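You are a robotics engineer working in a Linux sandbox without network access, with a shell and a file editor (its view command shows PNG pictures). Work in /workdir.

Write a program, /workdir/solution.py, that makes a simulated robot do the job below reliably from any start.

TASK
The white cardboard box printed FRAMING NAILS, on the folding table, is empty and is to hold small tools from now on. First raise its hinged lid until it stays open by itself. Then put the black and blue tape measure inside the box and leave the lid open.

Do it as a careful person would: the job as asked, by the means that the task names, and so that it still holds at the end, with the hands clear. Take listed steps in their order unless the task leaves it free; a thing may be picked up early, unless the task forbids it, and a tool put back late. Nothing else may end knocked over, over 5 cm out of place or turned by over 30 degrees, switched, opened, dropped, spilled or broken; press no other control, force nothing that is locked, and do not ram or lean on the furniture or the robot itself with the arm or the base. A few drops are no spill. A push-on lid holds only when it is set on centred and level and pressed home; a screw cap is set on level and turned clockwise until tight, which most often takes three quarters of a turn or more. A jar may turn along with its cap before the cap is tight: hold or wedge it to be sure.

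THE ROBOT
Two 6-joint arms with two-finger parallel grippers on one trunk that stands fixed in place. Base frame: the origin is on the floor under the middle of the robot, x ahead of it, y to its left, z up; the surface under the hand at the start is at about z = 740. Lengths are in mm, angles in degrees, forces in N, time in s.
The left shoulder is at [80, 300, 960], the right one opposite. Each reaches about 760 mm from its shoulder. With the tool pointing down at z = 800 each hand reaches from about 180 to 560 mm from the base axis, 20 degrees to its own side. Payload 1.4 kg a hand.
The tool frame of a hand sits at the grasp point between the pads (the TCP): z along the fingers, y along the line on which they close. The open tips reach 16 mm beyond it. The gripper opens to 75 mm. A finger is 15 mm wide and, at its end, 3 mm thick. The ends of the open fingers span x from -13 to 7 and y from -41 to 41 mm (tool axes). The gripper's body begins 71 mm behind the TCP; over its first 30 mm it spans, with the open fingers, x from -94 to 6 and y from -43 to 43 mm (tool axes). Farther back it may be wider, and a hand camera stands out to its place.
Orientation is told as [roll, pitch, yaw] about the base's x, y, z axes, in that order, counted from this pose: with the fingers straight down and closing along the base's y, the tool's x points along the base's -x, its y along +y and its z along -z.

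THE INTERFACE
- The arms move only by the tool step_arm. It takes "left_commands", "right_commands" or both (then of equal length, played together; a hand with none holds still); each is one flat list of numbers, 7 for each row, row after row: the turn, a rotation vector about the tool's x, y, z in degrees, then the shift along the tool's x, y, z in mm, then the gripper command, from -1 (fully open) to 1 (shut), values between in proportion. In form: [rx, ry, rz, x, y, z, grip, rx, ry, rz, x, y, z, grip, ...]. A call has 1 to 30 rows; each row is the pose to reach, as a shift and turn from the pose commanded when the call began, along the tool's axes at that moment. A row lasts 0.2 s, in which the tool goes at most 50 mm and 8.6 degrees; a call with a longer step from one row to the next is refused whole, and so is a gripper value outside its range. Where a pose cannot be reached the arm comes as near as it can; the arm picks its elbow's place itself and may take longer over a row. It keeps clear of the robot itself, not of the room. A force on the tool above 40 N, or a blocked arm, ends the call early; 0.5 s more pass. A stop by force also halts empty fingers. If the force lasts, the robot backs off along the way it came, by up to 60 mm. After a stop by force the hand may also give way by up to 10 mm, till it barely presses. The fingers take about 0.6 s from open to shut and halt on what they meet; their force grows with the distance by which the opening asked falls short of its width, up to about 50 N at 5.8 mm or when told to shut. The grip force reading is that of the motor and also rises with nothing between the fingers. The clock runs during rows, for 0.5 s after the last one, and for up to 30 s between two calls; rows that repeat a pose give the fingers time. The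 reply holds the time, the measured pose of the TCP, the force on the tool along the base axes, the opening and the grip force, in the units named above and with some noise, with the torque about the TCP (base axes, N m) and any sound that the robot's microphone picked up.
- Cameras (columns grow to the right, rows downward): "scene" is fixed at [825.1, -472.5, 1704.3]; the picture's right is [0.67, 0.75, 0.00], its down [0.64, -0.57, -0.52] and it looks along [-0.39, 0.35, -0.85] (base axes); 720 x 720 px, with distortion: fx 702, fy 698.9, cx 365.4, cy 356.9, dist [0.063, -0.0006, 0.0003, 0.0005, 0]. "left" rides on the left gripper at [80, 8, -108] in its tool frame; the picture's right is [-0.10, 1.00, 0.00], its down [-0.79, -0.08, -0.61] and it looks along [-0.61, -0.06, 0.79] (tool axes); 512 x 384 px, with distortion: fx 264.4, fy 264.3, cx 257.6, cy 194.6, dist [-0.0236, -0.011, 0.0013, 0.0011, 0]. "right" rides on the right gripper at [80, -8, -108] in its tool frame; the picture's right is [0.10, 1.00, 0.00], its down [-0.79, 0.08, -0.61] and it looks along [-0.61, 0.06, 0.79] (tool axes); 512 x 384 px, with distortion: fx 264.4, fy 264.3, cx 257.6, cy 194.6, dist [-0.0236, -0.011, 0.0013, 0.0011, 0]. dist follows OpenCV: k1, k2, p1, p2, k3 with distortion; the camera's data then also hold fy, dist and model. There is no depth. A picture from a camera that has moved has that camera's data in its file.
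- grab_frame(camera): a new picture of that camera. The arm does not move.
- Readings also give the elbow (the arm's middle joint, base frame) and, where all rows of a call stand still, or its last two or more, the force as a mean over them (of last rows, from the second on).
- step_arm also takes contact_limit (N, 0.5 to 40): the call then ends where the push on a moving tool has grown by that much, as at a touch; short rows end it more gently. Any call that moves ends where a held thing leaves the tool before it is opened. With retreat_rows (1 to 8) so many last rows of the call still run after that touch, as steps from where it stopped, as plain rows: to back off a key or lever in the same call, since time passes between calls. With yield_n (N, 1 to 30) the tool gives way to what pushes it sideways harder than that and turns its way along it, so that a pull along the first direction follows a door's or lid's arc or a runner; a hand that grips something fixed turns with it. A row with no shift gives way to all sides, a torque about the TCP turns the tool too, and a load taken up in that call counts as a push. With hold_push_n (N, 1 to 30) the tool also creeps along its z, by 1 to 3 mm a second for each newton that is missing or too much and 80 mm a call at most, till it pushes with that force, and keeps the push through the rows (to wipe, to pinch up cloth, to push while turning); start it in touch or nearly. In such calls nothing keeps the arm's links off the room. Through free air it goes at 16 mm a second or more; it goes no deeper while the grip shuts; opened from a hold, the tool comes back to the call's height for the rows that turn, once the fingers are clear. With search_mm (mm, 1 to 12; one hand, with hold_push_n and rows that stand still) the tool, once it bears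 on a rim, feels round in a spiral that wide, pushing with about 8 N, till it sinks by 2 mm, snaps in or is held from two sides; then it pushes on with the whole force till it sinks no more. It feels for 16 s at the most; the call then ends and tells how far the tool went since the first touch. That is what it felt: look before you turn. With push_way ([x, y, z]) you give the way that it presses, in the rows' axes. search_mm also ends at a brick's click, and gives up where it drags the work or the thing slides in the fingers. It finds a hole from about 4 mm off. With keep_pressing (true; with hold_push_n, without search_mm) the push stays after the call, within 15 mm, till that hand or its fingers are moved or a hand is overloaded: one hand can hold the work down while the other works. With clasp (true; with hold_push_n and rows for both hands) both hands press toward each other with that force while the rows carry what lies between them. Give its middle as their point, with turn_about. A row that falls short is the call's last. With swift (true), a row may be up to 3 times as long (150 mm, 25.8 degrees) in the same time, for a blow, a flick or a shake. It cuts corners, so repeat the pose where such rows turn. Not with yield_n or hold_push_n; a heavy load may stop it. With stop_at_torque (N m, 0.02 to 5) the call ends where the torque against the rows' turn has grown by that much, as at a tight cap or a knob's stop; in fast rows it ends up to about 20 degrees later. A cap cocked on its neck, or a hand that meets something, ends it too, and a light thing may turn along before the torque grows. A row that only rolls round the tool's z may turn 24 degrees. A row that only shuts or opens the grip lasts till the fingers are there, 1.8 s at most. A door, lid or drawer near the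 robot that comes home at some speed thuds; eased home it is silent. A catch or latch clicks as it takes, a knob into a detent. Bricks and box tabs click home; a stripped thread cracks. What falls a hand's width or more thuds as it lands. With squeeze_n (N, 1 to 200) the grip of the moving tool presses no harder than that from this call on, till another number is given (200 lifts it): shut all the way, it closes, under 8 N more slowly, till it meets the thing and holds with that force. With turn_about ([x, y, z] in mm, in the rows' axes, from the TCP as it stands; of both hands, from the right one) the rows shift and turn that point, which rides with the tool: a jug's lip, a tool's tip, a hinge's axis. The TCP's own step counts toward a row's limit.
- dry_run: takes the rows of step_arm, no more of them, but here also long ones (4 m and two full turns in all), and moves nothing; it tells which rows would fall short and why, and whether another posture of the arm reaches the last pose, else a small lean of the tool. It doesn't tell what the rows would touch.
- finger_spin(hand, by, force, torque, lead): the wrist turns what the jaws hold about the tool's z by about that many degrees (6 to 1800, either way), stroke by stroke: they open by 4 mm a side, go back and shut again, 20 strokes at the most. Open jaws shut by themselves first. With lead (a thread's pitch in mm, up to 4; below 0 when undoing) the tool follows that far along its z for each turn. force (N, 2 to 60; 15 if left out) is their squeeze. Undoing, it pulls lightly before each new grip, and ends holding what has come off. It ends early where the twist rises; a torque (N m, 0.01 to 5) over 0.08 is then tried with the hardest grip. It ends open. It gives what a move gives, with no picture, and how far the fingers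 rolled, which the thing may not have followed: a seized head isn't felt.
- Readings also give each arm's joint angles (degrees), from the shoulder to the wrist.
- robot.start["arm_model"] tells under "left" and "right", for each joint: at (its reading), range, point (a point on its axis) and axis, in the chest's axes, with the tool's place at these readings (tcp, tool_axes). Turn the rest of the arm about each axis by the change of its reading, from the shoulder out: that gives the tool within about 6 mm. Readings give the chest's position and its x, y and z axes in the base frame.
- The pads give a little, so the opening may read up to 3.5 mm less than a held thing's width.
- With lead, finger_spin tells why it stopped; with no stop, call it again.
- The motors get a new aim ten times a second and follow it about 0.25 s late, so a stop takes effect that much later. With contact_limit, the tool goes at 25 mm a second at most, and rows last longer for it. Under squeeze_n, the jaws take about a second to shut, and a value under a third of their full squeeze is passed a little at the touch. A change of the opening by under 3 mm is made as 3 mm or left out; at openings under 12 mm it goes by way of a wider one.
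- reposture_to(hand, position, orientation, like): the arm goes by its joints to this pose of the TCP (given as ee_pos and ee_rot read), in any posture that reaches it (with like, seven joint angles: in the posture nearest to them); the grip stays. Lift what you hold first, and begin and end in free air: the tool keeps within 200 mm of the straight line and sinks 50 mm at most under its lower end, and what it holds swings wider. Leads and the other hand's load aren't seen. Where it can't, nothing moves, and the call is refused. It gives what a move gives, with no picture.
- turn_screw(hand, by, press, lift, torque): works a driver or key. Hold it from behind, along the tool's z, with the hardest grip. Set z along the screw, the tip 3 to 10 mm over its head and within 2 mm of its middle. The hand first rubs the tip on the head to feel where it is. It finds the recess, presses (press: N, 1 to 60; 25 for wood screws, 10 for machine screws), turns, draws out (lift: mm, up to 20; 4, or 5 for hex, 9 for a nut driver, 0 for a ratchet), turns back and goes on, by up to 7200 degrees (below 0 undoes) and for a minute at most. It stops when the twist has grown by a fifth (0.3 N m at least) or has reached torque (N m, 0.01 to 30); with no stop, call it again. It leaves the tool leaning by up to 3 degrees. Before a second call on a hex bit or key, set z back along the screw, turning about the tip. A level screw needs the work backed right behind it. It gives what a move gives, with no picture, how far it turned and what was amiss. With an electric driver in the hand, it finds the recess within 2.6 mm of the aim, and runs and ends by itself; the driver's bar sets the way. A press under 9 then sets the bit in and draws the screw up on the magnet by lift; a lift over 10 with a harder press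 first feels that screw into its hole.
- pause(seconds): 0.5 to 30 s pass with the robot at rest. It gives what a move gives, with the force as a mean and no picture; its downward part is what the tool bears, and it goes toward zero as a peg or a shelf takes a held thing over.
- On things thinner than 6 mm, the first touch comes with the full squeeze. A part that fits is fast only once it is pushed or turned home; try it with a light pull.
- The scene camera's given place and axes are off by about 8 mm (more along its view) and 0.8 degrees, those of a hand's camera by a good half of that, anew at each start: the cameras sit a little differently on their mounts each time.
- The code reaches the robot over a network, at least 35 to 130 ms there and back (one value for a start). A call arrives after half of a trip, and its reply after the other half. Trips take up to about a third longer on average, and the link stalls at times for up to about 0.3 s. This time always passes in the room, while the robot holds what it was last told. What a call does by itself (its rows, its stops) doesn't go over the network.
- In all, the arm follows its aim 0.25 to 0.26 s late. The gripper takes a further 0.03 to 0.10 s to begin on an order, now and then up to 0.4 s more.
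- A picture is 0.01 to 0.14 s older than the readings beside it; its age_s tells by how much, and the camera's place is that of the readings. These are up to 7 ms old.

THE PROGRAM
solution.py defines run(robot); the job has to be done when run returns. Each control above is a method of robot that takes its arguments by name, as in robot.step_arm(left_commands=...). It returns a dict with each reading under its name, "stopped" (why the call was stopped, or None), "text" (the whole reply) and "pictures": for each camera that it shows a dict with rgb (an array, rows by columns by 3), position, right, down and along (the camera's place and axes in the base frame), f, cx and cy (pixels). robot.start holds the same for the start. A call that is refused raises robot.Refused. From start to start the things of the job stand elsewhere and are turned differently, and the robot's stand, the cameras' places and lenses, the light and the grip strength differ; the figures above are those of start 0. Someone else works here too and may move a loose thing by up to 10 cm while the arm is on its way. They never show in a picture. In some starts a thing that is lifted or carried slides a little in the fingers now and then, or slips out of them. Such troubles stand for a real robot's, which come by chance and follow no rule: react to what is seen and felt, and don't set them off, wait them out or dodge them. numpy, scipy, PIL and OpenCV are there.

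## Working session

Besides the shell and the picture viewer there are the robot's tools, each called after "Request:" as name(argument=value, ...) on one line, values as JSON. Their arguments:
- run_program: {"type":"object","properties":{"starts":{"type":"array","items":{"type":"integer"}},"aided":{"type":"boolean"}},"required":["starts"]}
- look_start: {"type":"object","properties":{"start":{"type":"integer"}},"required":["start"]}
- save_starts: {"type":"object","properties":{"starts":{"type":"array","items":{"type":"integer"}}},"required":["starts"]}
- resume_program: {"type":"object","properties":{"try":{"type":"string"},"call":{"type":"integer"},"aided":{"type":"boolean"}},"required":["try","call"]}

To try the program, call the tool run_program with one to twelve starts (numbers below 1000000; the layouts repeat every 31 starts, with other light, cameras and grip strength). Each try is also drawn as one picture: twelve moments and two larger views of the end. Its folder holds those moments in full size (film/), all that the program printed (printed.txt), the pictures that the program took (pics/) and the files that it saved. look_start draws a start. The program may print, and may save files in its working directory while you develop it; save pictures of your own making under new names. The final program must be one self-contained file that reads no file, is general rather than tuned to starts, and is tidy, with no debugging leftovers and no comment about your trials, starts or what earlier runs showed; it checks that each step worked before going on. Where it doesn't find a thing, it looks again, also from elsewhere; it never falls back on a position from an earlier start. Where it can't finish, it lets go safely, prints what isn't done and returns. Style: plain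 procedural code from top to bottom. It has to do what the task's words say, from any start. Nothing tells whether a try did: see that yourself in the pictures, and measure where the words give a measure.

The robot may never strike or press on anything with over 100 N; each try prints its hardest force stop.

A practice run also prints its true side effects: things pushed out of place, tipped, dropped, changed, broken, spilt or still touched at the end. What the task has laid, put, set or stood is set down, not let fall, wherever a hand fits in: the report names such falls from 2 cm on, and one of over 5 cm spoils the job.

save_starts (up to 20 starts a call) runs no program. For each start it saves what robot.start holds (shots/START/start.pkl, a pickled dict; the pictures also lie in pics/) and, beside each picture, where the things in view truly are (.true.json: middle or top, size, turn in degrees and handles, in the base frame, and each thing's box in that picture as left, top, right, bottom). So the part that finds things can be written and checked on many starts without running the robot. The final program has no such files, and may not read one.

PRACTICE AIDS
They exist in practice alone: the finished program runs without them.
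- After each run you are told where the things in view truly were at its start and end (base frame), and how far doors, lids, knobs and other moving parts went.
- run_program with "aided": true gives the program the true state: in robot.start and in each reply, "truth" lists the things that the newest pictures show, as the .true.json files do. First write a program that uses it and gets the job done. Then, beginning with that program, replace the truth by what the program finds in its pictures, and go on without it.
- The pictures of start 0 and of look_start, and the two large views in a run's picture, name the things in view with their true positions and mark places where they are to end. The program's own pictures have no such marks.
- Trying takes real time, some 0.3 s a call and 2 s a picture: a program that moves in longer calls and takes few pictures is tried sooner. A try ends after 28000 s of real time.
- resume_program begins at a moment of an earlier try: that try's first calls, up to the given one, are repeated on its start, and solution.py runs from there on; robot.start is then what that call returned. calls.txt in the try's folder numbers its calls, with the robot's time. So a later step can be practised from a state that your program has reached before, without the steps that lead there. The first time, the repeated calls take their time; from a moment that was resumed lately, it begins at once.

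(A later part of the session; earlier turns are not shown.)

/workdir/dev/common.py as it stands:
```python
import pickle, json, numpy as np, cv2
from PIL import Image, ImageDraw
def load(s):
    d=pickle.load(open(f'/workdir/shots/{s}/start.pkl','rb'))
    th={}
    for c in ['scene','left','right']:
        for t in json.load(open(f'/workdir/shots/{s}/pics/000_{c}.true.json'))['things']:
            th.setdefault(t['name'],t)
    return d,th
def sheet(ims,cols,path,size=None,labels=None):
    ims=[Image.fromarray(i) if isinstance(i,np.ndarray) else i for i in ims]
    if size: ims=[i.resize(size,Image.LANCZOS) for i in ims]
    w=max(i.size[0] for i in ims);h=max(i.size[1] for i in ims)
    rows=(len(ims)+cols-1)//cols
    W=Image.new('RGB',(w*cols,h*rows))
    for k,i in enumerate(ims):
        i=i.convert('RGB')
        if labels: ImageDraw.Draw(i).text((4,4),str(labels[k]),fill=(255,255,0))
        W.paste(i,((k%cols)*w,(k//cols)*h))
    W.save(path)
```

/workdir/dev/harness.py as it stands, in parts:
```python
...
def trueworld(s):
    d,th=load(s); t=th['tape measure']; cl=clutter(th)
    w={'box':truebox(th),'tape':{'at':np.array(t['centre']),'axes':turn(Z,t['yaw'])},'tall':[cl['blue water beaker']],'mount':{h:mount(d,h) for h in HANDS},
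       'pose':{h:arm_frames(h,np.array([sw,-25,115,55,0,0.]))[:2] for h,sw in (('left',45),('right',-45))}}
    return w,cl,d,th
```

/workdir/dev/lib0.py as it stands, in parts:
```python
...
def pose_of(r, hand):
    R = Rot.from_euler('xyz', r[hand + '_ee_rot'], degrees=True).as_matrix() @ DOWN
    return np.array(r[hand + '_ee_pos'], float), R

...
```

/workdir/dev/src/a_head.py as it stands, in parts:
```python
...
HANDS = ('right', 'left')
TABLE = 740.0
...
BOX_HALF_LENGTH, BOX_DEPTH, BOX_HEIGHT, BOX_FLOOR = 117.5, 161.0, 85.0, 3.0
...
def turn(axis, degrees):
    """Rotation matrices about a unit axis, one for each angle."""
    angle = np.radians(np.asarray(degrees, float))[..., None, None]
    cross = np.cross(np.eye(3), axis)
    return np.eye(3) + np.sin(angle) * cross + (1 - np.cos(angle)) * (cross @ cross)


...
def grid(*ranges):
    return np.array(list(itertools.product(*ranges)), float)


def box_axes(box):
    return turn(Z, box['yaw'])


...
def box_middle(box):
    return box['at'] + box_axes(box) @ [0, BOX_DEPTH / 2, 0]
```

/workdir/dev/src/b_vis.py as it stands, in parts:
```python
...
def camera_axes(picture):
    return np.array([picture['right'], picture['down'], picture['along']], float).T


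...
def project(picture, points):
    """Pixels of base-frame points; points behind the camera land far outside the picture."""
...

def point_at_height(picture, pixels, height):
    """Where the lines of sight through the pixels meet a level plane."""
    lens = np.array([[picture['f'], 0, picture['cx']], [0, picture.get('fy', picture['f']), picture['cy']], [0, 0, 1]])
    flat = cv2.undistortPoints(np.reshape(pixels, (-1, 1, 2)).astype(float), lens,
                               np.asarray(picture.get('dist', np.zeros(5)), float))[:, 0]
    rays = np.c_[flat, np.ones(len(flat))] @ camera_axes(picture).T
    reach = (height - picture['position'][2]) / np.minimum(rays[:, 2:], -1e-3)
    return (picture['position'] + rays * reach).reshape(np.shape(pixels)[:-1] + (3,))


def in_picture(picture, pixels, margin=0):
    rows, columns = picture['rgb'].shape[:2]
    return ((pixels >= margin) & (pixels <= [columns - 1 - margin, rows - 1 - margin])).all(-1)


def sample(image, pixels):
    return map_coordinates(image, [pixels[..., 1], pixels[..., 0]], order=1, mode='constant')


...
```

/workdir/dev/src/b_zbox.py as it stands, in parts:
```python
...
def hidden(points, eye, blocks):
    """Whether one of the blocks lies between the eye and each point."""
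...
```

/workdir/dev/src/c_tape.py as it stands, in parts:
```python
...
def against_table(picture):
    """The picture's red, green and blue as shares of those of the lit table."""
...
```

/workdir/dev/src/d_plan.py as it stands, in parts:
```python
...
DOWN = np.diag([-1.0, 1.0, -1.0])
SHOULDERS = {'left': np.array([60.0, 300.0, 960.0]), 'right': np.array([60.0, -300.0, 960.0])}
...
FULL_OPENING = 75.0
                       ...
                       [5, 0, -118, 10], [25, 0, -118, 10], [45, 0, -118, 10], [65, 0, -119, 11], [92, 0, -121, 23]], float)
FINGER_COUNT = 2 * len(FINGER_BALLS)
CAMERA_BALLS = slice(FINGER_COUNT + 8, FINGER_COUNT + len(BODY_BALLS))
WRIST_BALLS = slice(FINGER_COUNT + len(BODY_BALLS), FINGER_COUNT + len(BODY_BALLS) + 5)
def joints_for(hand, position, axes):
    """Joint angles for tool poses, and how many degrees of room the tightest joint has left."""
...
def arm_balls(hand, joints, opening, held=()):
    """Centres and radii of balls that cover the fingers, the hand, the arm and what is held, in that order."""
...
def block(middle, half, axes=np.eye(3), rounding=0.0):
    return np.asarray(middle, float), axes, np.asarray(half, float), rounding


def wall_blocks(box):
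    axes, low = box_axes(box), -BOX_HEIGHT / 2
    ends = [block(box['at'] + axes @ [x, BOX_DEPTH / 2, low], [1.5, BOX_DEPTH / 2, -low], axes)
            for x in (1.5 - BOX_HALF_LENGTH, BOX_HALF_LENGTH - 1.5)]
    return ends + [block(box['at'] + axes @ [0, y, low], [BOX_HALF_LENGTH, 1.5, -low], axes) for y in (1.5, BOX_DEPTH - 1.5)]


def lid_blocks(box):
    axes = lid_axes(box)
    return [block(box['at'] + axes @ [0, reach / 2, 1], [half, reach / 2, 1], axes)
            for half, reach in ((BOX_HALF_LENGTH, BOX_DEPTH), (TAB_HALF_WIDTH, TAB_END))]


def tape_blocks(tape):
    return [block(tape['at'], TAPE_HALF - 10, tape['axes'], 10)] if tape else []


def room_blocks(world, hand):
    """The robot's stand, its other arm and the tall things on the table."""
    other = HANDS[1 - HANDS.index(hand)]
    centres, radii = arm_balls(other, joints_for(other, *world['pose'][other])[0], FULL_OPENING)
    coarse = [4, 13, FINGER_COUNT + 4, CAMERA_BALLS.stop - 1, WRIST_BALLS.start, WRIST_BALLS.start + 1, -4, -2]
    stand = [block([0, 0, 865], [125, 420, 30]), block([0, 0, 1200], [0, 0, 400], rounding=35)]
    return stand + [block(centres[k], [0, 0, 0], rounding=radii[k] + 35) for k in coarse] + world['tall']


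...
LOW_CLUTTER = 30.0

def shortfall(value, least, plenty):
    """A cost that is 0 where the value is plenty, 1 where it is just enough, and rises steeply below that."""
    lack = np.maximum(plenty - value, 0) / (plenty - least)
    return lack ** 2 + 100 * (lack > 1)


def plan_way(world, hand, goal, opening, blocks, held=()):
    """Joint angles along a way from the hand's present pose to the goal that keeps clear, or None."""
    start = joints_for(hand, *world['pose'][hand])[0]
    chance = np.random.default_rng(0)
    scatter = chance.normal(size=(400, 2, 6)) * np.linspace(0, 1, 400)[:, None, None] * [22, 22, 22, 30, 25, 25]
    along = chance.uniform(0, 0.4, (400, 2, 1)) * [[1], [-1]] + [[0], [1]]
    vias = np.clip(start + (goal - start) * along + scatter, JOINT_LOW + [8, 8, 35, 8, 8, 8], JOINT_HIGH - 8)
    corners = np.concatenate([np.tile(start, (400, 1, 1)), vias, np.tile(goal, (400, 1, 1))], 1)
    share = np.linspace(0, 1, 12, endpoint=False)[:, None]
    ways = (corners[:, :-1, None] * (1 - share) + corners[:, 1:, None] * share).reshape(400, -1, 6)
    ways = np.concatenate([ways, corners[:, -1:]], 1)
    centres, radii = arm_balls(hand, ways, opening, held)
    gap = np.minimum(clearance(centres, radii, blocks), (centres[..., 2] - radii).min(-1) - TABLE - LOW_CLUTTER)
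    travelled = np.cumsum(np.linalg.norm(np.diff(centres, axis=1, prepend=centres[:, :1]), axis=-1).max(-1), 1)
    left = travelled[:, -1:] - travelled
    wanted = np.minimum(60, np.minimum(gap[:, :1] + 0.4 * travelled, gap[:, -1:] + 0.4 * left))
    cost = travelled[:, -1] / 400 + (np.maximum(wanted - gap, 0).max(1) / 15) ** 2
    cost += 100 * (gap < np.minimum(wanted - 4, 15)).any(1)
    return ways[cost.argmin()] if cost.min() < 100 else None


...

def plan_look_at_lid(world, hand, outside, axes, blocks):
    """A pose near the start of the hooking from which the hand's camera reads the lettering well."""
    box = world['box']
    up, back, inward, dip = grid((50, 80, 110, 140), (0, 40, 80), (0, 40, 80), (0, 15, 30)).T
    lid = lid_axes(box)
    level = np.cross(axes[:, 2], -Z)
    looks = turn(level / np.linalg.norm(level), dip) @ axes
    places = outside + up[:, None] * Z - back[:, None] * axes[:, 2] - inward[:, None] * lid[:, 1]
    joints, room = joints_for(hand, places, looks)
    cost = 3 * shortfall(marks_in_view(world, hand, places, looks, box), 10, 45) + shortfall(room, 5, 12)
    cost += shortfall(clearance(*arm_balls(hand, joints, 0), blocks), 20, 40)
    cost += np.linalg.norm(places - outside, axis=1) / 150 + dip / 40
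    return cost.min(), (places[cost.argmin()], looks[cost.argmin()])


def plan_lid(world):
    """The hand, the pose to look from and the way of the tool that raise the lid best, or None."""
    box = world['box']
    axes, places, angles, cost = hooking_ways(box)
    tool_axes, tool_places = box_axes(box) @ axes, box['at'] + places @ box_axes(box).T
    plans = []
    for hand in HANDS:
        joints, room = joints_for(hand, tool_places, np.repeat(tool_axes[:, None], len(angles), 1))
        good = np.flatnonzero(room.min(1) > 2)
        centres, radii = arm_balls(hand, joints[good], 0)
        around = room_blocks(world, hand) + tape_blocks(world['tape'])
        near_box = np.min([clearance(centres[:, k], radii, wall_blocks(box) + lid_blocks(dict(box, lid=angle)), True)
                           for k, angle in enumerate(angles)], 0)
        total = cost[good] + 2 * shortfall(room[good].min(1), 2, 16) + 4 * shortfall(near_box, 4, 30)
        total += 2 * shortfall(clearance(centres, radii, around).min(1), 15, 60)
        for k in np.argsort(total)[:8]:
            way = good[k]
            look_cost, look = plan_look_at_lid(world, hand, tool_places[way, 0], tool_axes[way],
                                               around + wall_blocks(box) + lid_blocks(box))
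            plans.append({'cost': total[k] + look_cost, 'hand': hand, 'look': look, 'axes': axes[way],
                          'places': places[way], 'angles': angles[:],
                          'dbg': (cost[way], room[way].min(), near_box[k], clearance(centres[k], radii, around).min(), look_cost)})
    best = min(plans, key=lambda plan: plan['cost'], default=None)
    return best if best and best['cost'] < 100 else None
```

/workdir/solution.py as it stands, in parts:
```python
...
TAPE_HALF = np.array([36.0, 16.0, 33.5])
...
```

View /workdir/dev/z.png

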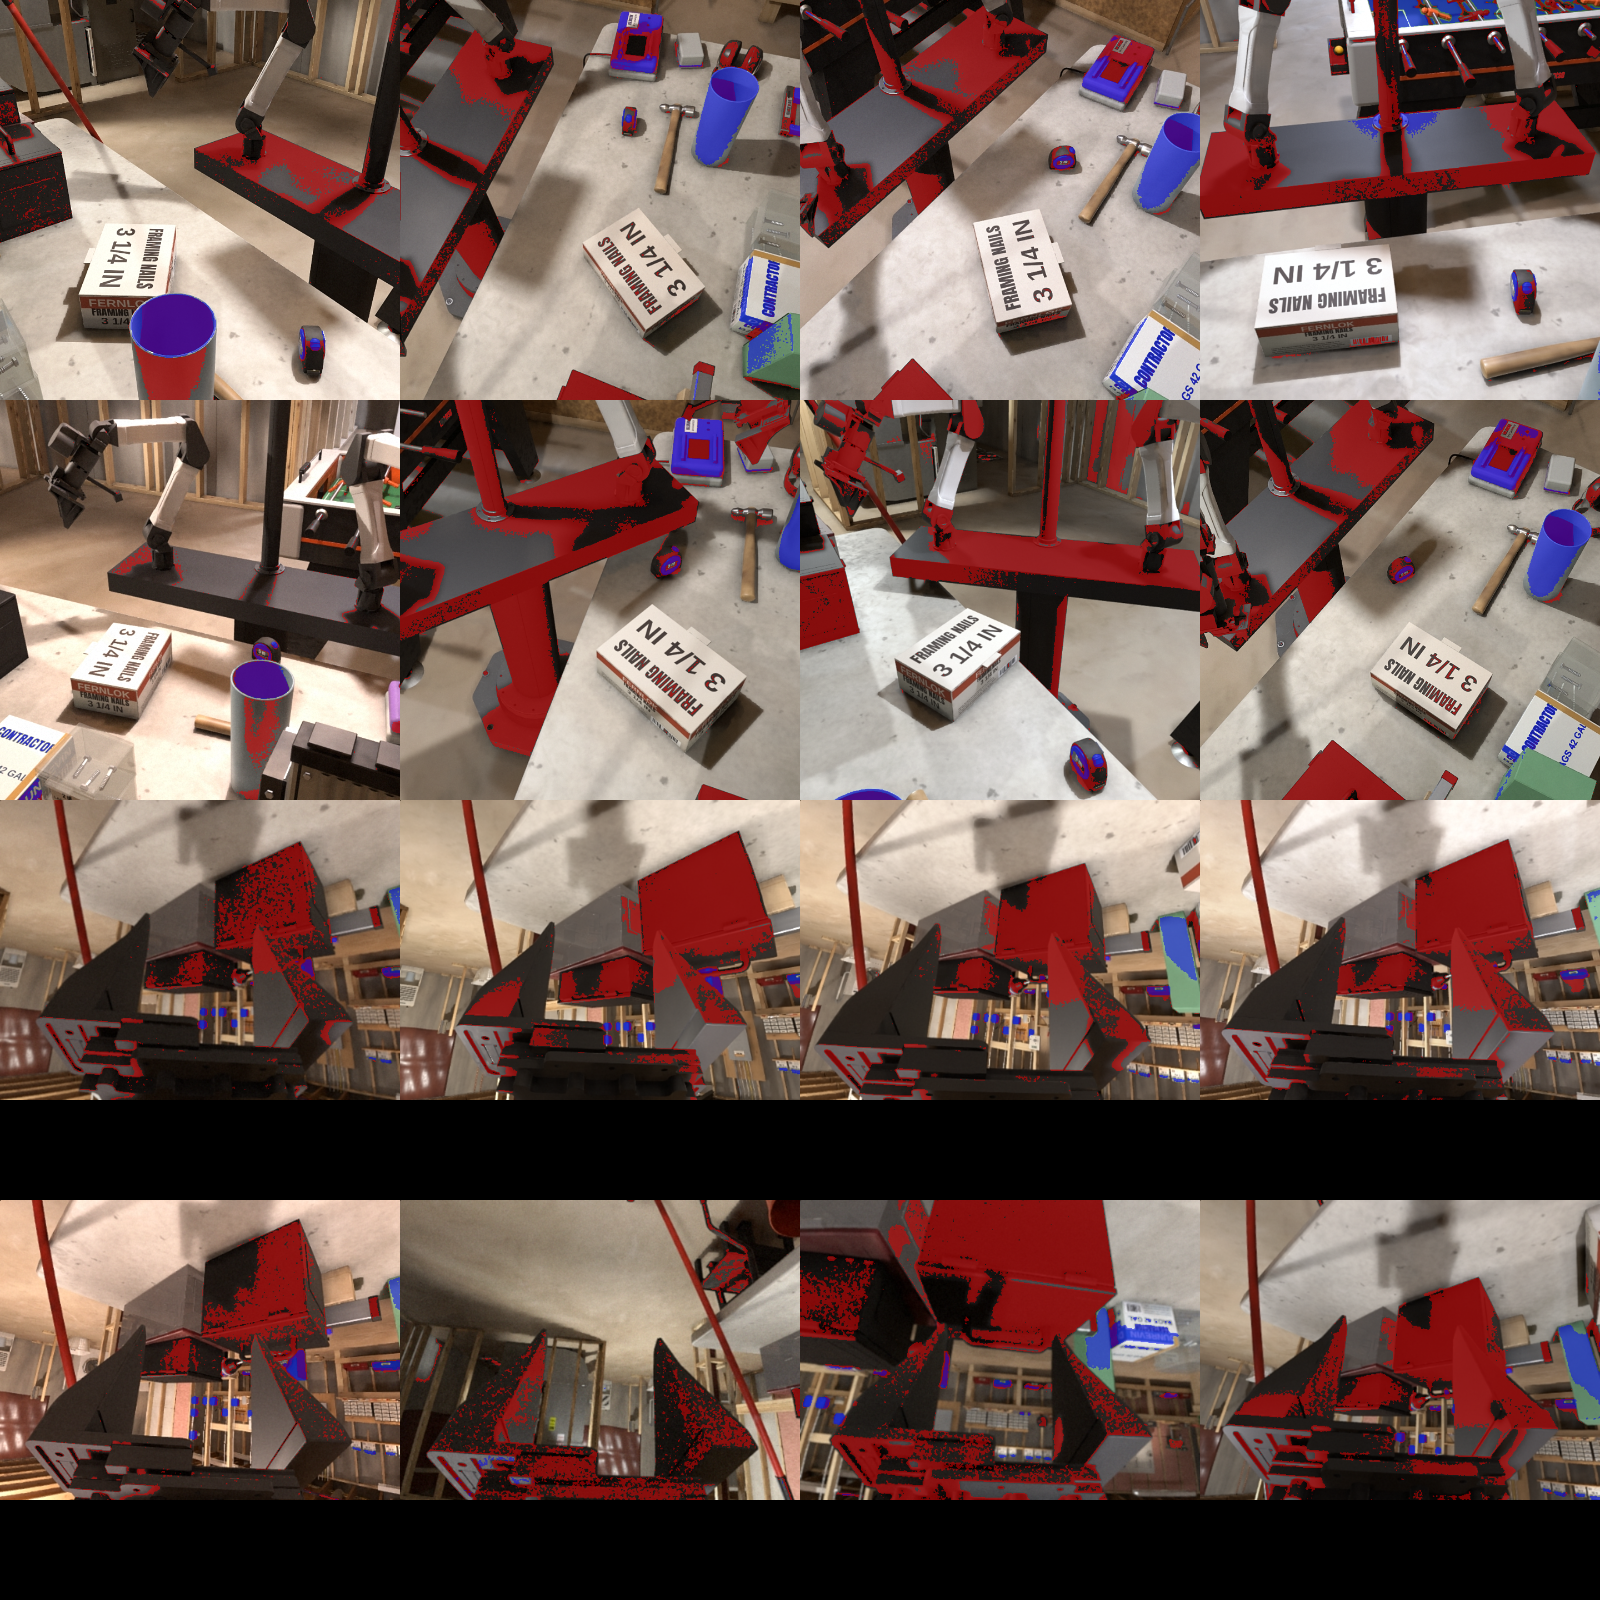

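```bash
cd /workdir/dev && cat > src/d_ztall.py <<'E'

# ---------------------------------------------------------------- tall things on the table

def robot_cover(world, picture):
    """The part of the picture that the robot itself, or the box, fills."""
    cover = np.zeros(picture['rgb'].shape[:2], np.uint8)
    solids = STAND + ([block(box_middle(world['box']) - 42 * Z, [125, 90, 45], box_axes(world['box']))] if world['box'] else [])
    rows, columns = cover.shape
    pixels = grid(range(2, rows, 4), range(2, columns, 4))[:, ::-1]
    rays = sight_lines(picture, pixels)
    covered = hidden(picture['position'] + 2000 * rays, picture['position'], solids)
    for hand in HANDS:
        centres, radii = arm_balls(hand, joints_for(hand, *picture['poses'][hand])[0], FULL_OPENING)
        centres = np.vstack([centres, np.linspace(centres[-1], SHOULDERS[hand] - 40 * Z, 7)]) - picture['position']
        radii, ahead = np.r_[radii, np.full(7, 50)], rays @ centres.T
        apart = np.linalg.norm(centres, axis=1)
        covered |= ((apart ** 2 - ahead ** 2 < (radii + 0.012 * apart) ** 2) & (ahead > 0) & (apart > 75)).any(1)
    return cv2.resize(covered.reshape(rows // 4, -1).astype(np.float32), (columns, rows))


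def find_tall_things(world, pictures):
    """Blocks round the places over which the pictures show something black or blue from the table up."""
    cells = grid(range(160, 1001, 15), range(-900, 901, 15), TABLE + np.arange(15, 180, 16)).reshape(57, 121, -1, 3)
    filled, free = 0, 0
    for picture in pictures:
        red, green, blue = against_table(picture) + 0.03
        foreign = (blue > 1.1 * red) | (green < 0.2) | ((green < 0.4) & (blue > 0.93 * red))
        pixels = project(picture, cells)
        seen = in_picture(picture, pixels) & (sample(robot_cover(world, picture), pixels) < 0.1)
        share = sample(cv2.GaussianBlur(foreign.astype(np.float32), (0, 0), 2), pixels)
        filled, free = filled + (seen * share).sum(-1), free + (seen * (1 - share)).sum(-1)
    tall = (filled > 6) & (filled > 3 * free)
    world['dbg'] = (cells, filled, free, tall)
    count, labels = cv2.connectedComponents(tall.astype(np.uint8))
    blocks = []
    for label in range(1, count):
        spots = cells[labels == label][:, 0, :2].astype(np.float32)
        middle, size, yaw = cv2.minAreaRect(spots)
        if len(spots) >= 6:
            blocks.append(block([*middle, TABLE + 125], [*np.array(size) / 2, 125], turn(Z, yaw), 12))
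    return blocks
E
python - <<'E'
import re
p='/workdir/dev/src/b_vis.py'; s=open(p).read()
a=s.index('def point_at_height'); b=s.index('def in_picture')
s=s[:a]+'''def sight_lines(picture, pixels):
    """Unit vectors from the camera through the pixels."""
    lens = np.array([[picture['f'], 0, picture['cx']], [0, picture.get('fy', picture['f']), picture['cy']], [0, 0, 1]])
    flat = cv2.undistortPoints(np.reshape(pixels, (-1, 1, 2)).astype(float), lens,
                               np.asarray(picture.get('dist', np.zeros(5)), float))[:, 0]
    rays = np.c_[flat, np.ones(len(flat))] @ camera_axes(picture).T
    return (rays / np.linalg.norm(rays, axis=1, keepdims=True)).reshape(np.shape(pixels)[:-1] + (3,))


def point_at_height(picture, pixels, height):
    """Where the lines of sight through the pixels meet a level plane."""
    rays = sight_lines(picture, pixels)
    return picture['position'] + rays * (height - picture['position'][2]) / np.minimum(rays[..., 2:], -1e-3)


'''+s[b:]
open(p,'w').write(s)
p='/workdir/dev/src/d_plan.py'; s=open(p).read()
s=s.replace("""    stand = [block([0, 0, 865], [125, 420, 30]), block([0, 0, 1200], [0, 0, 400], rounding=35)]
    return stand +""","    return STAND +")
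s=s.replace('''def wall_blocks(box):''','''STAND = [block([0, 0, 865], [125, 420, 30]), block([0, 0, 1200], [0, 0, 400], rounding=35), block([0, 0, 420], [70, 70, 420])]


def wall_blocks(box):''')
open(p,'w').write(s)
E
cat > t5.py <<'E'
from harness import *
import sys
ims=[];labs=[]
files=sorted(glob.glob(sys.argv[1]+'_start*/parked.pkl'))
for f in files:
    s=int(f.split('_start')[1].split('/')[0])
    P=pickle.load(open(f,'rb')); w,cl,d,th=trueworld(s)
    poses0={h:pose_of(d,h) for h in HANDS}
    pics=[dict(p,poses=P['pose']) for p in P['pictures'].values()]+[dict(d['pictures'][h],poses=poses0) for h in HANDS]
    t=time.time(); bl=find_tall_things(w,pics); t=time.time()-t
    cells,filled,free,tall=w['dbg']
    im=np.dstack([np.clip(filled*10,0,255),np.clip(free*6,0,255),tall*255]).astype(np.uint8)
    im=np.ascontiguousarray(cv2.resize(im,None,fx=4,fy=4,interpolation=cv2.INTER_NEAREST))
    def px(p): return (int((p[1]+900)/15*4+2),int((p[0]-160)/15*4+2))
    def draw(b,col):
        m,A,h,r=b; c=[px(m+A@((h+r)*[i,j,0])) for i,j in((1,1),(1,-1),(-1,-1),(-1,1))]; cv2.polylines(im,[np.array(c)],True,col)
    for n in('black tool case','blue water beaker'): draw(cl[n],(255,255,0))
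    for b in bl: draw(b,(255,255,255))
    cv2.circle(im,px(box_middle(w['box'])),25,(0,255,255)); cv2.circle(im,px(w['tape']['at']),6,(0,255,255))
    ims.append(im); labs.append('%d %.1fs'%(s,t))
sheet(ims,3,'z.png',labels=labs)
E
python t5.py ../runs/009
```

```text
(no output)
```

View /workdir/dev/z.png

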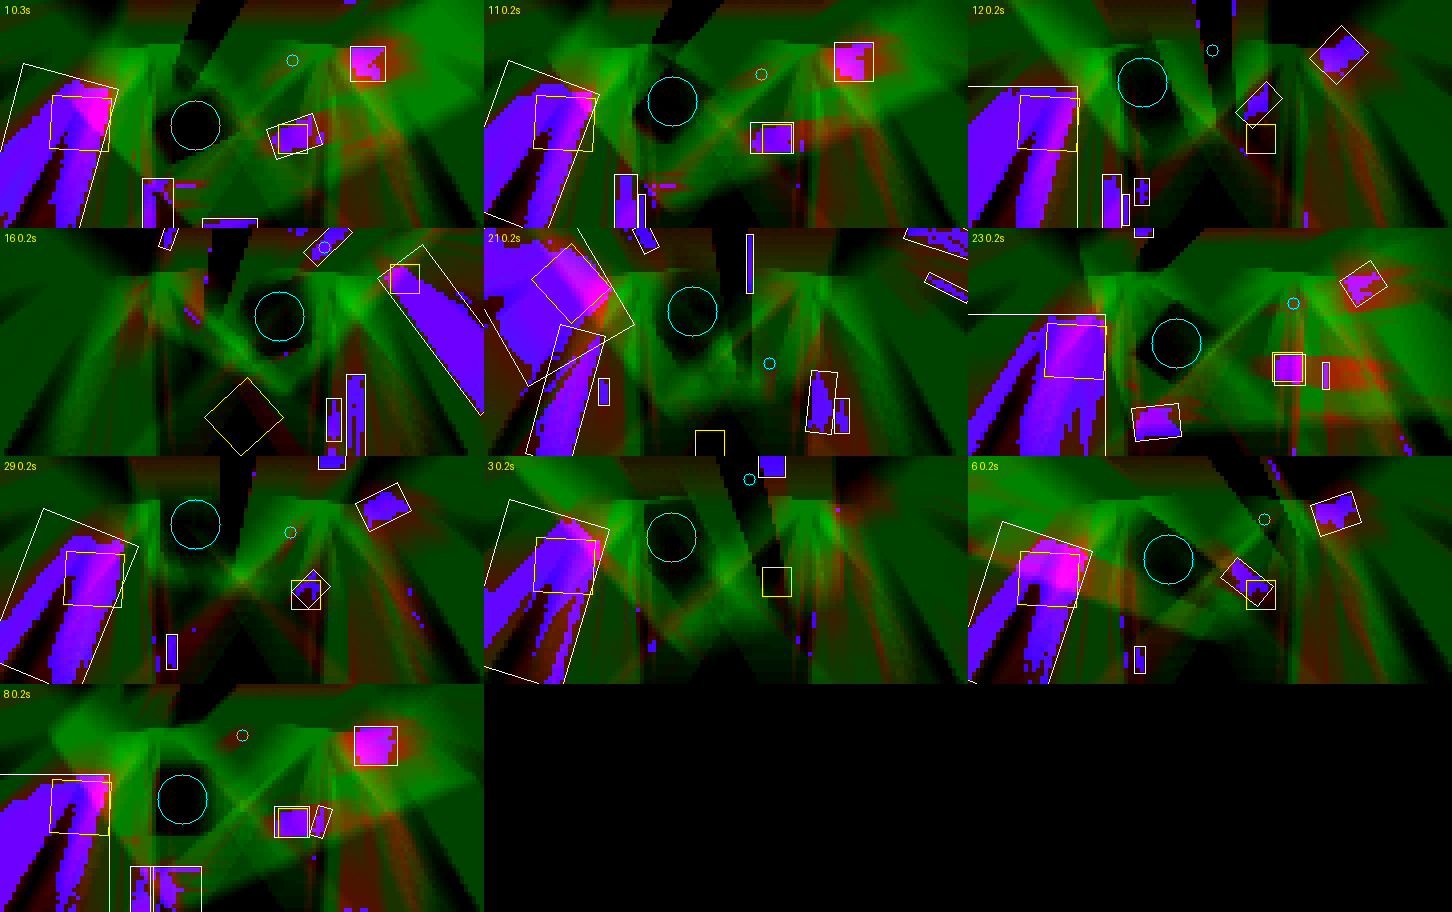

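```bash
cd /workdir/dev && cp -r src src_old && python - <<'E'
p='/workdir/dev/src/d_plan.py'; s=open(p).read()
a=s.index('def tape_blocks'); b=s.index('def shortfall')
s=s[:a]+'''def box_blocks(box):
    return wall_blocks(box) + lid_blocks(box) if box else []


def tape_blocks(tape):
    return [block(tape['at'], TAPE_HALF - 10, tape['axes'], 10)] if tape else []


def arm_blocks(world, hand):
    centres, radii = arm_balls(hand, joints_for(hand, *world['pose'][hand])[0], FULL_OPENING)
    coarse = [4, 13, FINGER_COUNT + 4, CAMERA_BALLS.stop - 1, WRIST_BALLS.start, WRIST_BALLS.start + 1, -4, -2]
    return [block(centres[k], [0, 0, 0], rounding=radii[k] + 35) for k in coarse]


def gaps(centres, radii, blocks):
    """How far each ball is from the nearest block."""
    nearest = np.full(centres.shape[:-1], 1e3)
    for middle, axes, half, rounding in blocks:
        outside = np.maximum(np.abs((centres - middle) @ axes) - half, 0)
        nearest = np.minimum(nearest, np.sqrt(np.einsum('...i,...i', outside, outside)) - rounding)
    return nearest - radii


def clearance(world, hand, centres, radii, blocks):
    """The least gap between an arm and the blocks, the other things on the table, and the rest of the robot."""
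    gap = gaps(centres, radii, blocks + STAND + arm_blocks(world, HANDS[1 - HANDS.index(hand)]))
    cells = np.moveaxis((centres[..., :2] - CELLS[0, 0, :2]) / CELL_SIZE, -1, 0)
    aside = map_coordinates(world['from_tall'], cells, order=1, mode='nearest')
    gap = np.minimum(gap, np.hypot(aside, np.maximum(centres[..., 2] - TABLE - TALL_CLUTTER, 0)) - radii)
    body = slice(FINGER_COUNT, WRIST_BALLS.stop)
    low = (centres[..., body, 2] - radii[body]).min(-1) - TABLE - LOW_CLUTTER
    between = np.linalg.norm(centres[..., CAMERA_BALLS, None, :] - centres[..., None, WRIST_BALLS, :], axis=-1)
    own = (between - radii[CAMERA_BALLS, None] - radii[WRIST_BALLS]).min((-1, -2))
    return np.minimum(np.minimum(gap.min(-1), low), 3 * own)


'''+s[b:]
s=s.replace('''STAND = [block(''','''LOW_CLUTTER, TALL_CLUTTER = 30.0, 255.0
CELL_SIZE = 15
CELLS = grid(range(100, 1001, CELL_SIZE), range(-900, 901, CELL_SIZE), [TABLE]).reshape(61, 121, 3)
STAND = [block(''')
s=s.replace("def plan_way(world, hand, goal, opening, blocks, held=()):","def plan_way(world, hand, goal, opening):")
s=s.replace("""    centres, radii = arm_balls(hand, ways, opening, held)
    gap = np.minimum(clearance(centres, radii, blocks), (centres[..., 2] - radii).min(-1) - TABLE - LOW_CLUTTER)
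""","""    centres, radii = arm_balls(hand, ways, opening, HELD_BALL if world['holder'] == hand else ())
    gap = clearance(world, hand, centres, radii, box_blocks(world['box']) + tape_blocks(world['tape']))
    gap = np.minimum(gap, (centres[..., 2] - radii).min(-1) - TABLE - LOW_CLUTTER)
""")
s=s.replace("FINGER_COUNT = 2","HELD_BALL = [0, 0, 8, 48]\nFINGER_COUNT = 2")
s=s.replace("def plan_look_at_lid(world, hand, outside, axes, blocks):","def plan_look_at_lid(world, hand, outside, axes):")
s=s.replace("    cost += shortfall(clearance(*arm_balls(hand, joints, 0), blocks), 20, 40)","    cost += shortfall(clearance(world, hand, *arm_balls(hand, joints, 0), box_blocks(box) + tape_blocks(world['tape'])), 20, 40)")
s=s.replace("""        around = room_blocks(world, hand) + tape_blocks(world['tape'])
        near_box = np.min([clearance(centres[:, k], radii, wall_blocks(box) + lid_blocks(dict(box, lid=angle)), True)
                           for k, angle in enumerate(angles)], 0)
""","""        near_box = np.min([gaps(centres[:, k, FINGER_COUNT:], radii[FINGER_COUNT:], box_blocks(dict(box, lid=angle)))
                           for k, angle in enumerate(angles)], (0, 2))
        around = clearance(world, hand, centres, radii, tape_blocks(world['tape'])).min(1)
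""")
s=s.replace("total += 2 * shortfall(clearance(centres, radii, around).min(1), 15, 60)","total += 2 * shortfall(around, 15, 60)")
s=s.replace("""tool_axes[way],
                                               around + wall_blocks(box) + lid_blocks(box))""","tool_axes[way])")
s=s.replace("clearance(centres[k], radii, around).min()","around[k]")
s+='''
# ---------------------------------------------------------------- planning the carry

TILTS, HEADINGS = np.arange(-50, 51, 10.0), np.arange(0, 360, 15.0)
LIFT, LOOK_BACK, LET_GO = 112.0, 75.0, 28.0


def pointing(heading, tilt):
    """The tool's axes with the fingers leaning toward the heading and closing across it."""
    return turn(Z, heading) @ turn(-Y, tilt) @ DOWN


def grip_on(tape):
    """Where to take the tape measure, the heading to close across, and its width there."""
    standing = abs(tape['axes'][2, 1]) < 0.5
    across = 1 if standing else 2
    heading = np.degrees(np.arctan2(-tape['axes'][0, across], tape['axes'][1, across]))
    return tape['at'] + (12 if standing else 7) * Z, heading, 2 * TAPE_HALF[across]


def reach_costs(world, hand, points, headings, width, taking):
    """For each point, heading and tilt, how awkward it is to take the tape measure there or to set it down."""
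    axes = pointing(headings[:, None], TILTS)
    offsets = np.stack(np.broadcast_arrays(0 * Z, LIFT * Z, -LOOK_BACK * axes[..., 2] if taking else 0 * axes[..., 2]), -2)
    joints, room = joints_for(hand, points[:, None, None, None] + offsets, axes[:, :, None])
    cost = 2 * shortfall(room.min(-1), 4, 16) + (TILTS / 40) ** 2
    good = cost < 100
    centres, radii = arm_balls(hand, joints[good], FULL_OPENING if taking else min(width + LET_GO, FULL_OPENING))
    cost[good] += 2 * shortfall(clearance(world, hand, centres, radii, []).min(-1), 15, 60)
    cost[good] += 4 * shortfall(gaps(centres, radii, box_blocks(world['box'])).min((-1, -2)), 0 if taking else 10, 35)
    if not taking:
        ends = points[:, None, None] + [[20], [-20]] * turn(Z, headings)[:, None, :, 0]
        cost += 4 * shortfall(gaps(ends, width / 2, box_blocks(world['box'])).min(-1), 15, 45)[..., None]
    return cost


def spots_in_box(box, height):
    return box_middle(box) * [1, 1, 0] + grid(range(-60, 61, 20), (-24, -12, 0, 12, 24), [TABLE + BOX_FLOOR + height]) @ box_axes(box).T


def plan_carry(world, bare_spots):
    """The hand and tilt to take the tape measure with, and where to set it down, or None.

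    That is in the box or, where neither hand does it all with ease, on a bare spot for the other hand.
    """
    point, heading, width = grip_on(world['tape'])
    height = point[2] - world['tape']['ground']
    in_box, on_table = spots_in_box(world['box'], height), bare_spots + height * Z
    take = {hand: reach_costs(world, hand, point[None], heading + np.array([0, 180]), width, True)[0] for hand in HANDS}
    put = {hand: reach_costs(world, hand, in_box, HEADINGS, width, False) for hand in HANDS}

    def best(hand, spots, cost, inside):
        cost = cost[:, :, None] + take[hand]
        spot, turned, flip, tilt = np.unravel_index(cost.argmin(), cost.shape)
        return {'cost': cost.min(), 'hand': hand, 'take': pointing(heading + 180 * flip, TILTS[tilt]),
                'put': (spots[spot], pointing(HEADINGS[turned], TILTS[tilt])), 'inside': inside, 'dbg': (TILTS[tilt], take[hand][flip, tilt])}

    plans = [best(hand, in_box, put[hand], True) for hand in HANDS]
    if min(plan['cost'] for plan in plans) > 3 and len(on_table):
        then = np.min([(reach_costs(world, hand, on_table, HEADINGS, width, True) + put[hand].min((0, 1))).min(-1)
                       for hand in HANDS], 0)
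        then = np.minimum(then, np.roll(then, len(HEADINGS) // 2, 1))[..., None] + 3
        plans += [best(hand, on_table, reach_costs(world, hand, on_table, HEADINGS, width, False) + then, False)
                  for hand in HANDS]
    plan = min(plans, key=lambda plan: plan['cost'])
    return plan if plan['cost'] < 100 else None
'''
open(p,'w').write(s)
p='/workdir/dev/harness.py'; s=open(p).read()
s=s.replace("'axes':turn(Z,t['yaw'])},'tall':[cl['blue water beaker']]","'axes':turn(Z,t['yaw']),'ground':TABLE},'holder':None,'from_tall':gaps(CELLS+100*Z,0,[cl['blue water beaker'],cl['black tool case']]).clip(0)")
open(p,'w').write(s)
E
cat > t6.py <<'E'
from harness import *
import sys
rng=np.random.default_rng(0)
for s in range(31):
    w,cl,d,th=trueworld(s); w['box']['lid']=120
    bare=grid(range(300,481,45),range(-135,181,45),[TABLE]); bare=bare[gaps(bare+40*Z,0,[block(box_middle(w['box']),[120,85,90],box_axes(w['box']))])>60]
    t=time.time(); p=plan_carry(w,bare); t=time.time()-t
    p0=plan_carry(w,bare[:0])
    print(s,'%.1fs'%t,p and (p['hand'],round(p['cost'],1),p['inside'],np.round(p['dbg'],1).tolist(),((p['put'][0]-box_middle(w['box']))@box_axes(w['box']))[:2].round().tolist()),'' if p and p['inside'] else ('direct',p0 and (p0['hand'],round(p0['cost'],1),p0['dbg'][0])))
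c,r=arm_balls('left',np.array([0,-25,115,55,0,0.]),75); print((c[:,2]-r).min(),(c[:,0]+r).max())
E
python t6.py
```

```text
0 0.2s ('right', np.float64(3.0), True, [30.0, 0.6], [20.0, 0.0]) 
1 1.1s ('left', np.float64(5.2), False, [0.0, 0.0], [279.0, 176.0]) ('direct', None)
2 0.3s ('right', np.float64(1.9), True, [30.0, 1.3], [0.0, 0.0]) 
3 0.3s ('right', np.float64(1.6), True, [10.0, 0.2], [0.0, 0.0]) 
4 1.0s ('left', np.float64(4.3), False, [0.0, 0.0], [330.0, 94.0]) ('direct', ('right', np.float64(5.9), np.float64(40.0)))
5 1.2s ('left', np.float64(4.4), False, [10.0, 0.1], [206.0, -276.0]) ('direct', ('left', np.float64(6.6), np.float64(40.0)))
6 1.0s ('left', np.float64(4.6), False, [0.0, 0.0], [2.0, -313.0]) ('direct', ('right', np.float64(6.3), np.float64(40.0)))
7 0.3s ('right', np.float64(1.3), True, [30.0, 0.7], [0.0, 0.0]) 
8 0.1s ('right', np.float64(1.8), True, [20.0, 0.2], [-40.0, -0.0]) 
9 0.2s ('right', np.float64(1.4), True, [10.0, 0.1], [-20.0, -0.0]) 
10 0.1s ('right', np.float64(2.6), True, [20.0, 1.1], [40.0, 0.0]) 
11 1.0s ('right', np.float64(3.6), True, [30.0, 1.3], [-20.0, 0.0]) 
12 0.3s ('right', np.float64(1.2), True, [20.0, 0.2], [20.0, -0.0]) 
13 0.7s None ('direct', None)
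14 0.2s ('right', np.float64(1.3), True, [30.0, 0.7], [20.0, 0.0]) 
15 0.3s ('right', np.float64(1.1), True, [20.0, 0.2], [0.0, 0.0]) 
16 0.2s ('left', np.float64(2.1), True, [20.0, 1.4], [-20.0, -0.0]) 
17 1.0s ('left', np.float64(4.0), False, [0.0, 0.0], [107.0, -261.0]) ('direct', ('right', np.float64(6.5), np.float64(40.0)))
18 0.5s ('left', np.float64(1.5), True, [10.0, 0.1], [-40.0, -0.0]) 
19 0.4s ('left', np.float64(3.0), True, [20.0, 1.4], [40.0, 0.0]) 
20 1.1s ('left', np.float64(3.9), False, [0.0, 0.0], [237.0, -199.0]) ('direct', ('right', np.float64(4.9), np.float64(40.0)))
21 0.7s None ('direct', None)
22 0.2s ('left', np.float64(1.8), True, [10.0, 0.5], [0.0, 0.0]) 
23 0.8s ('left', np.float64(6.5), False, [0.0, 0.0], [-265.0, -48.0]) ('direct', None)
24 0.1s ('right', np.float64(1.6), True, [30.0, 0.6], [-20.0, 0.0]) 
25 0.2s ('right', np.float64(1.6), True, [10.0, 0.2], [20.0, 0.0]) 
26 0.9s ('left', np.float64(4.3), True, [30.0, 0.6], [-40.0, 0.0]) 
27 0.3s ('right', np.float64(1.4), True, [30.0, 0.8], [-20.0, 0.0]) 
28 0.3s ('right', np.float64(1.4), True, [30.0, 0.6], [20.0, -0.0]) 
29 0.8s ('left', np.float64(3.4), True, [30.0, 0.6], [40.0, 0.0]) 
30 0.2s ('right', np.float64(1.3), True, [30.0, 0.6], [-20.0, -0.0]) 
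1023.5363956482668 364.4082354496676
```

```bash
cd /workdir/dev && cat > z.py <<'E'
from harness import *
np.set_printoptions(linewidth=200,suppress=True)
for s in (13,21):
    w,cl,d,th=trueworld(s); w['box']['lid']=120
    point,heading,width=grip_on(w['tape']); print(s,point,heading)
    for hand in HANDS:
      for flip in (0,180):
        axes=pointing(heading+flip,TILTS)
        for name,off in (('down',0*axes[...,2]),('up',0*axes[...,2]+LIFT*Z),('look',-75*axes[...,2])):
            j,room=joints_for(hand,point+off,axes); c,r=arm_balls(hand,j,75)
            if name=='down' and room.max()<0: break
            print(hand,flip,name,'room',room.round().astype(int),'clear',clearance(w,hand,c,r,[]).round().astype(int),'box',gaps(c,r,box_blocks(w['box'])).min(-1).round().astype(int))
E
python z.py
```

```text
13 [343.  59. 785.] -104.0
right 180 down room [-62 -49 -34 -18  -4  17  37  56  72  60  51] clear [-66 -56 -23  24  54  68  72  71  51  26  -1] box [  2   8   6   6   7   7 -14 -24 -22 -14 -14]
right 180 up room [-62 -52 -41 -27 -15   1  21  39  54  70  58] clear [-72 -55 -50 -29   8 123 152 157 154 138 111] box [-12  -9 -13 -18 -14 -11 -14 -14 -15 -11 -12]
right 180 look room [-88 -72 -55 -35 -13  10  33  50  67  53  41] clear [-72 -65 -50 -16  29 143 146 142 116  83  48] box [  4  -3   2   8   9   3 -19 -18 -19 -12  -9]
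left 0 down room [-4  9 20 30 38 46 53 53 50 48 39] clear [-13   5  23  39  55  68  72  71  51  26  -1] box [-15 -15 -17 -14 -15 -19 -27 -23 -24  -1  11]
left 0 up room [-18  -8   2  10  18  24  30  36  40  45  39] clear [ 69 117 127 130 135 142 149 157 162 138 111] box [ -5  -5  -7  -9 -13 -16 -16  -9  -6 -13  -9]
left 0 look room [-30 -13   3  14  24  32  38  44  44  38  30] clear [ 30  62  88 110 126 133 140 142 116  83  48] box [-12 -10 -10  -9 -13 -23 -24 -21 -12  10  35]
left 180 down room [ 25  22  19  16  12   8   3  -2  -8 -15 -23] clear [-13   5  23  39  55  68  72  71  51  26  -1] box [ 26   3 -13  -2   6 -23 -27 -24 -19 -14 -14]
left 180 up room [ 25  22  19  16  12   8   3  -2  -8 -15 -23] clear [ 99 117 135 142 133 124 113 100  86  70  53] box [ 21  23  17   8  -2 -11 -14 -14 -15 -11 -12]
left 180 look room [ 39  33  27  20  14   8   1  -6 -13 -20 -28] clear [ 35  62  88 110 129 124 108  92  75  58  42] box [ 73  45  22  16  10   3 -19 -18 -19 -12  -9]
21 [659. 164. 785.] 34.00000000000001
left 0 down room [-123 -111  -98  -85  -70  -56  -41  -27  -13    1   14] clear [ 2  9 18 30 43 56 62 65 48 26 -1] box [147 157 170 176 162 149 137 126 118 114 111]
left 0 up room [-123 -114 -104  -92  -80  -67  -53  -39  -24  -10    4] clear [ 10  39  71 105 127 144 153 160 148 132 111] box [153 159 169 182 195 196 182 169 156 145 132]
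left 0 look room [-145 -131 -115  -98  -80  -62  -43  -25   -7    9   24] clear [ 16  35  63  80  98 116 125 129 112  83  48] box [169 175 184 194 196 178 159 137 113  85  63]
```

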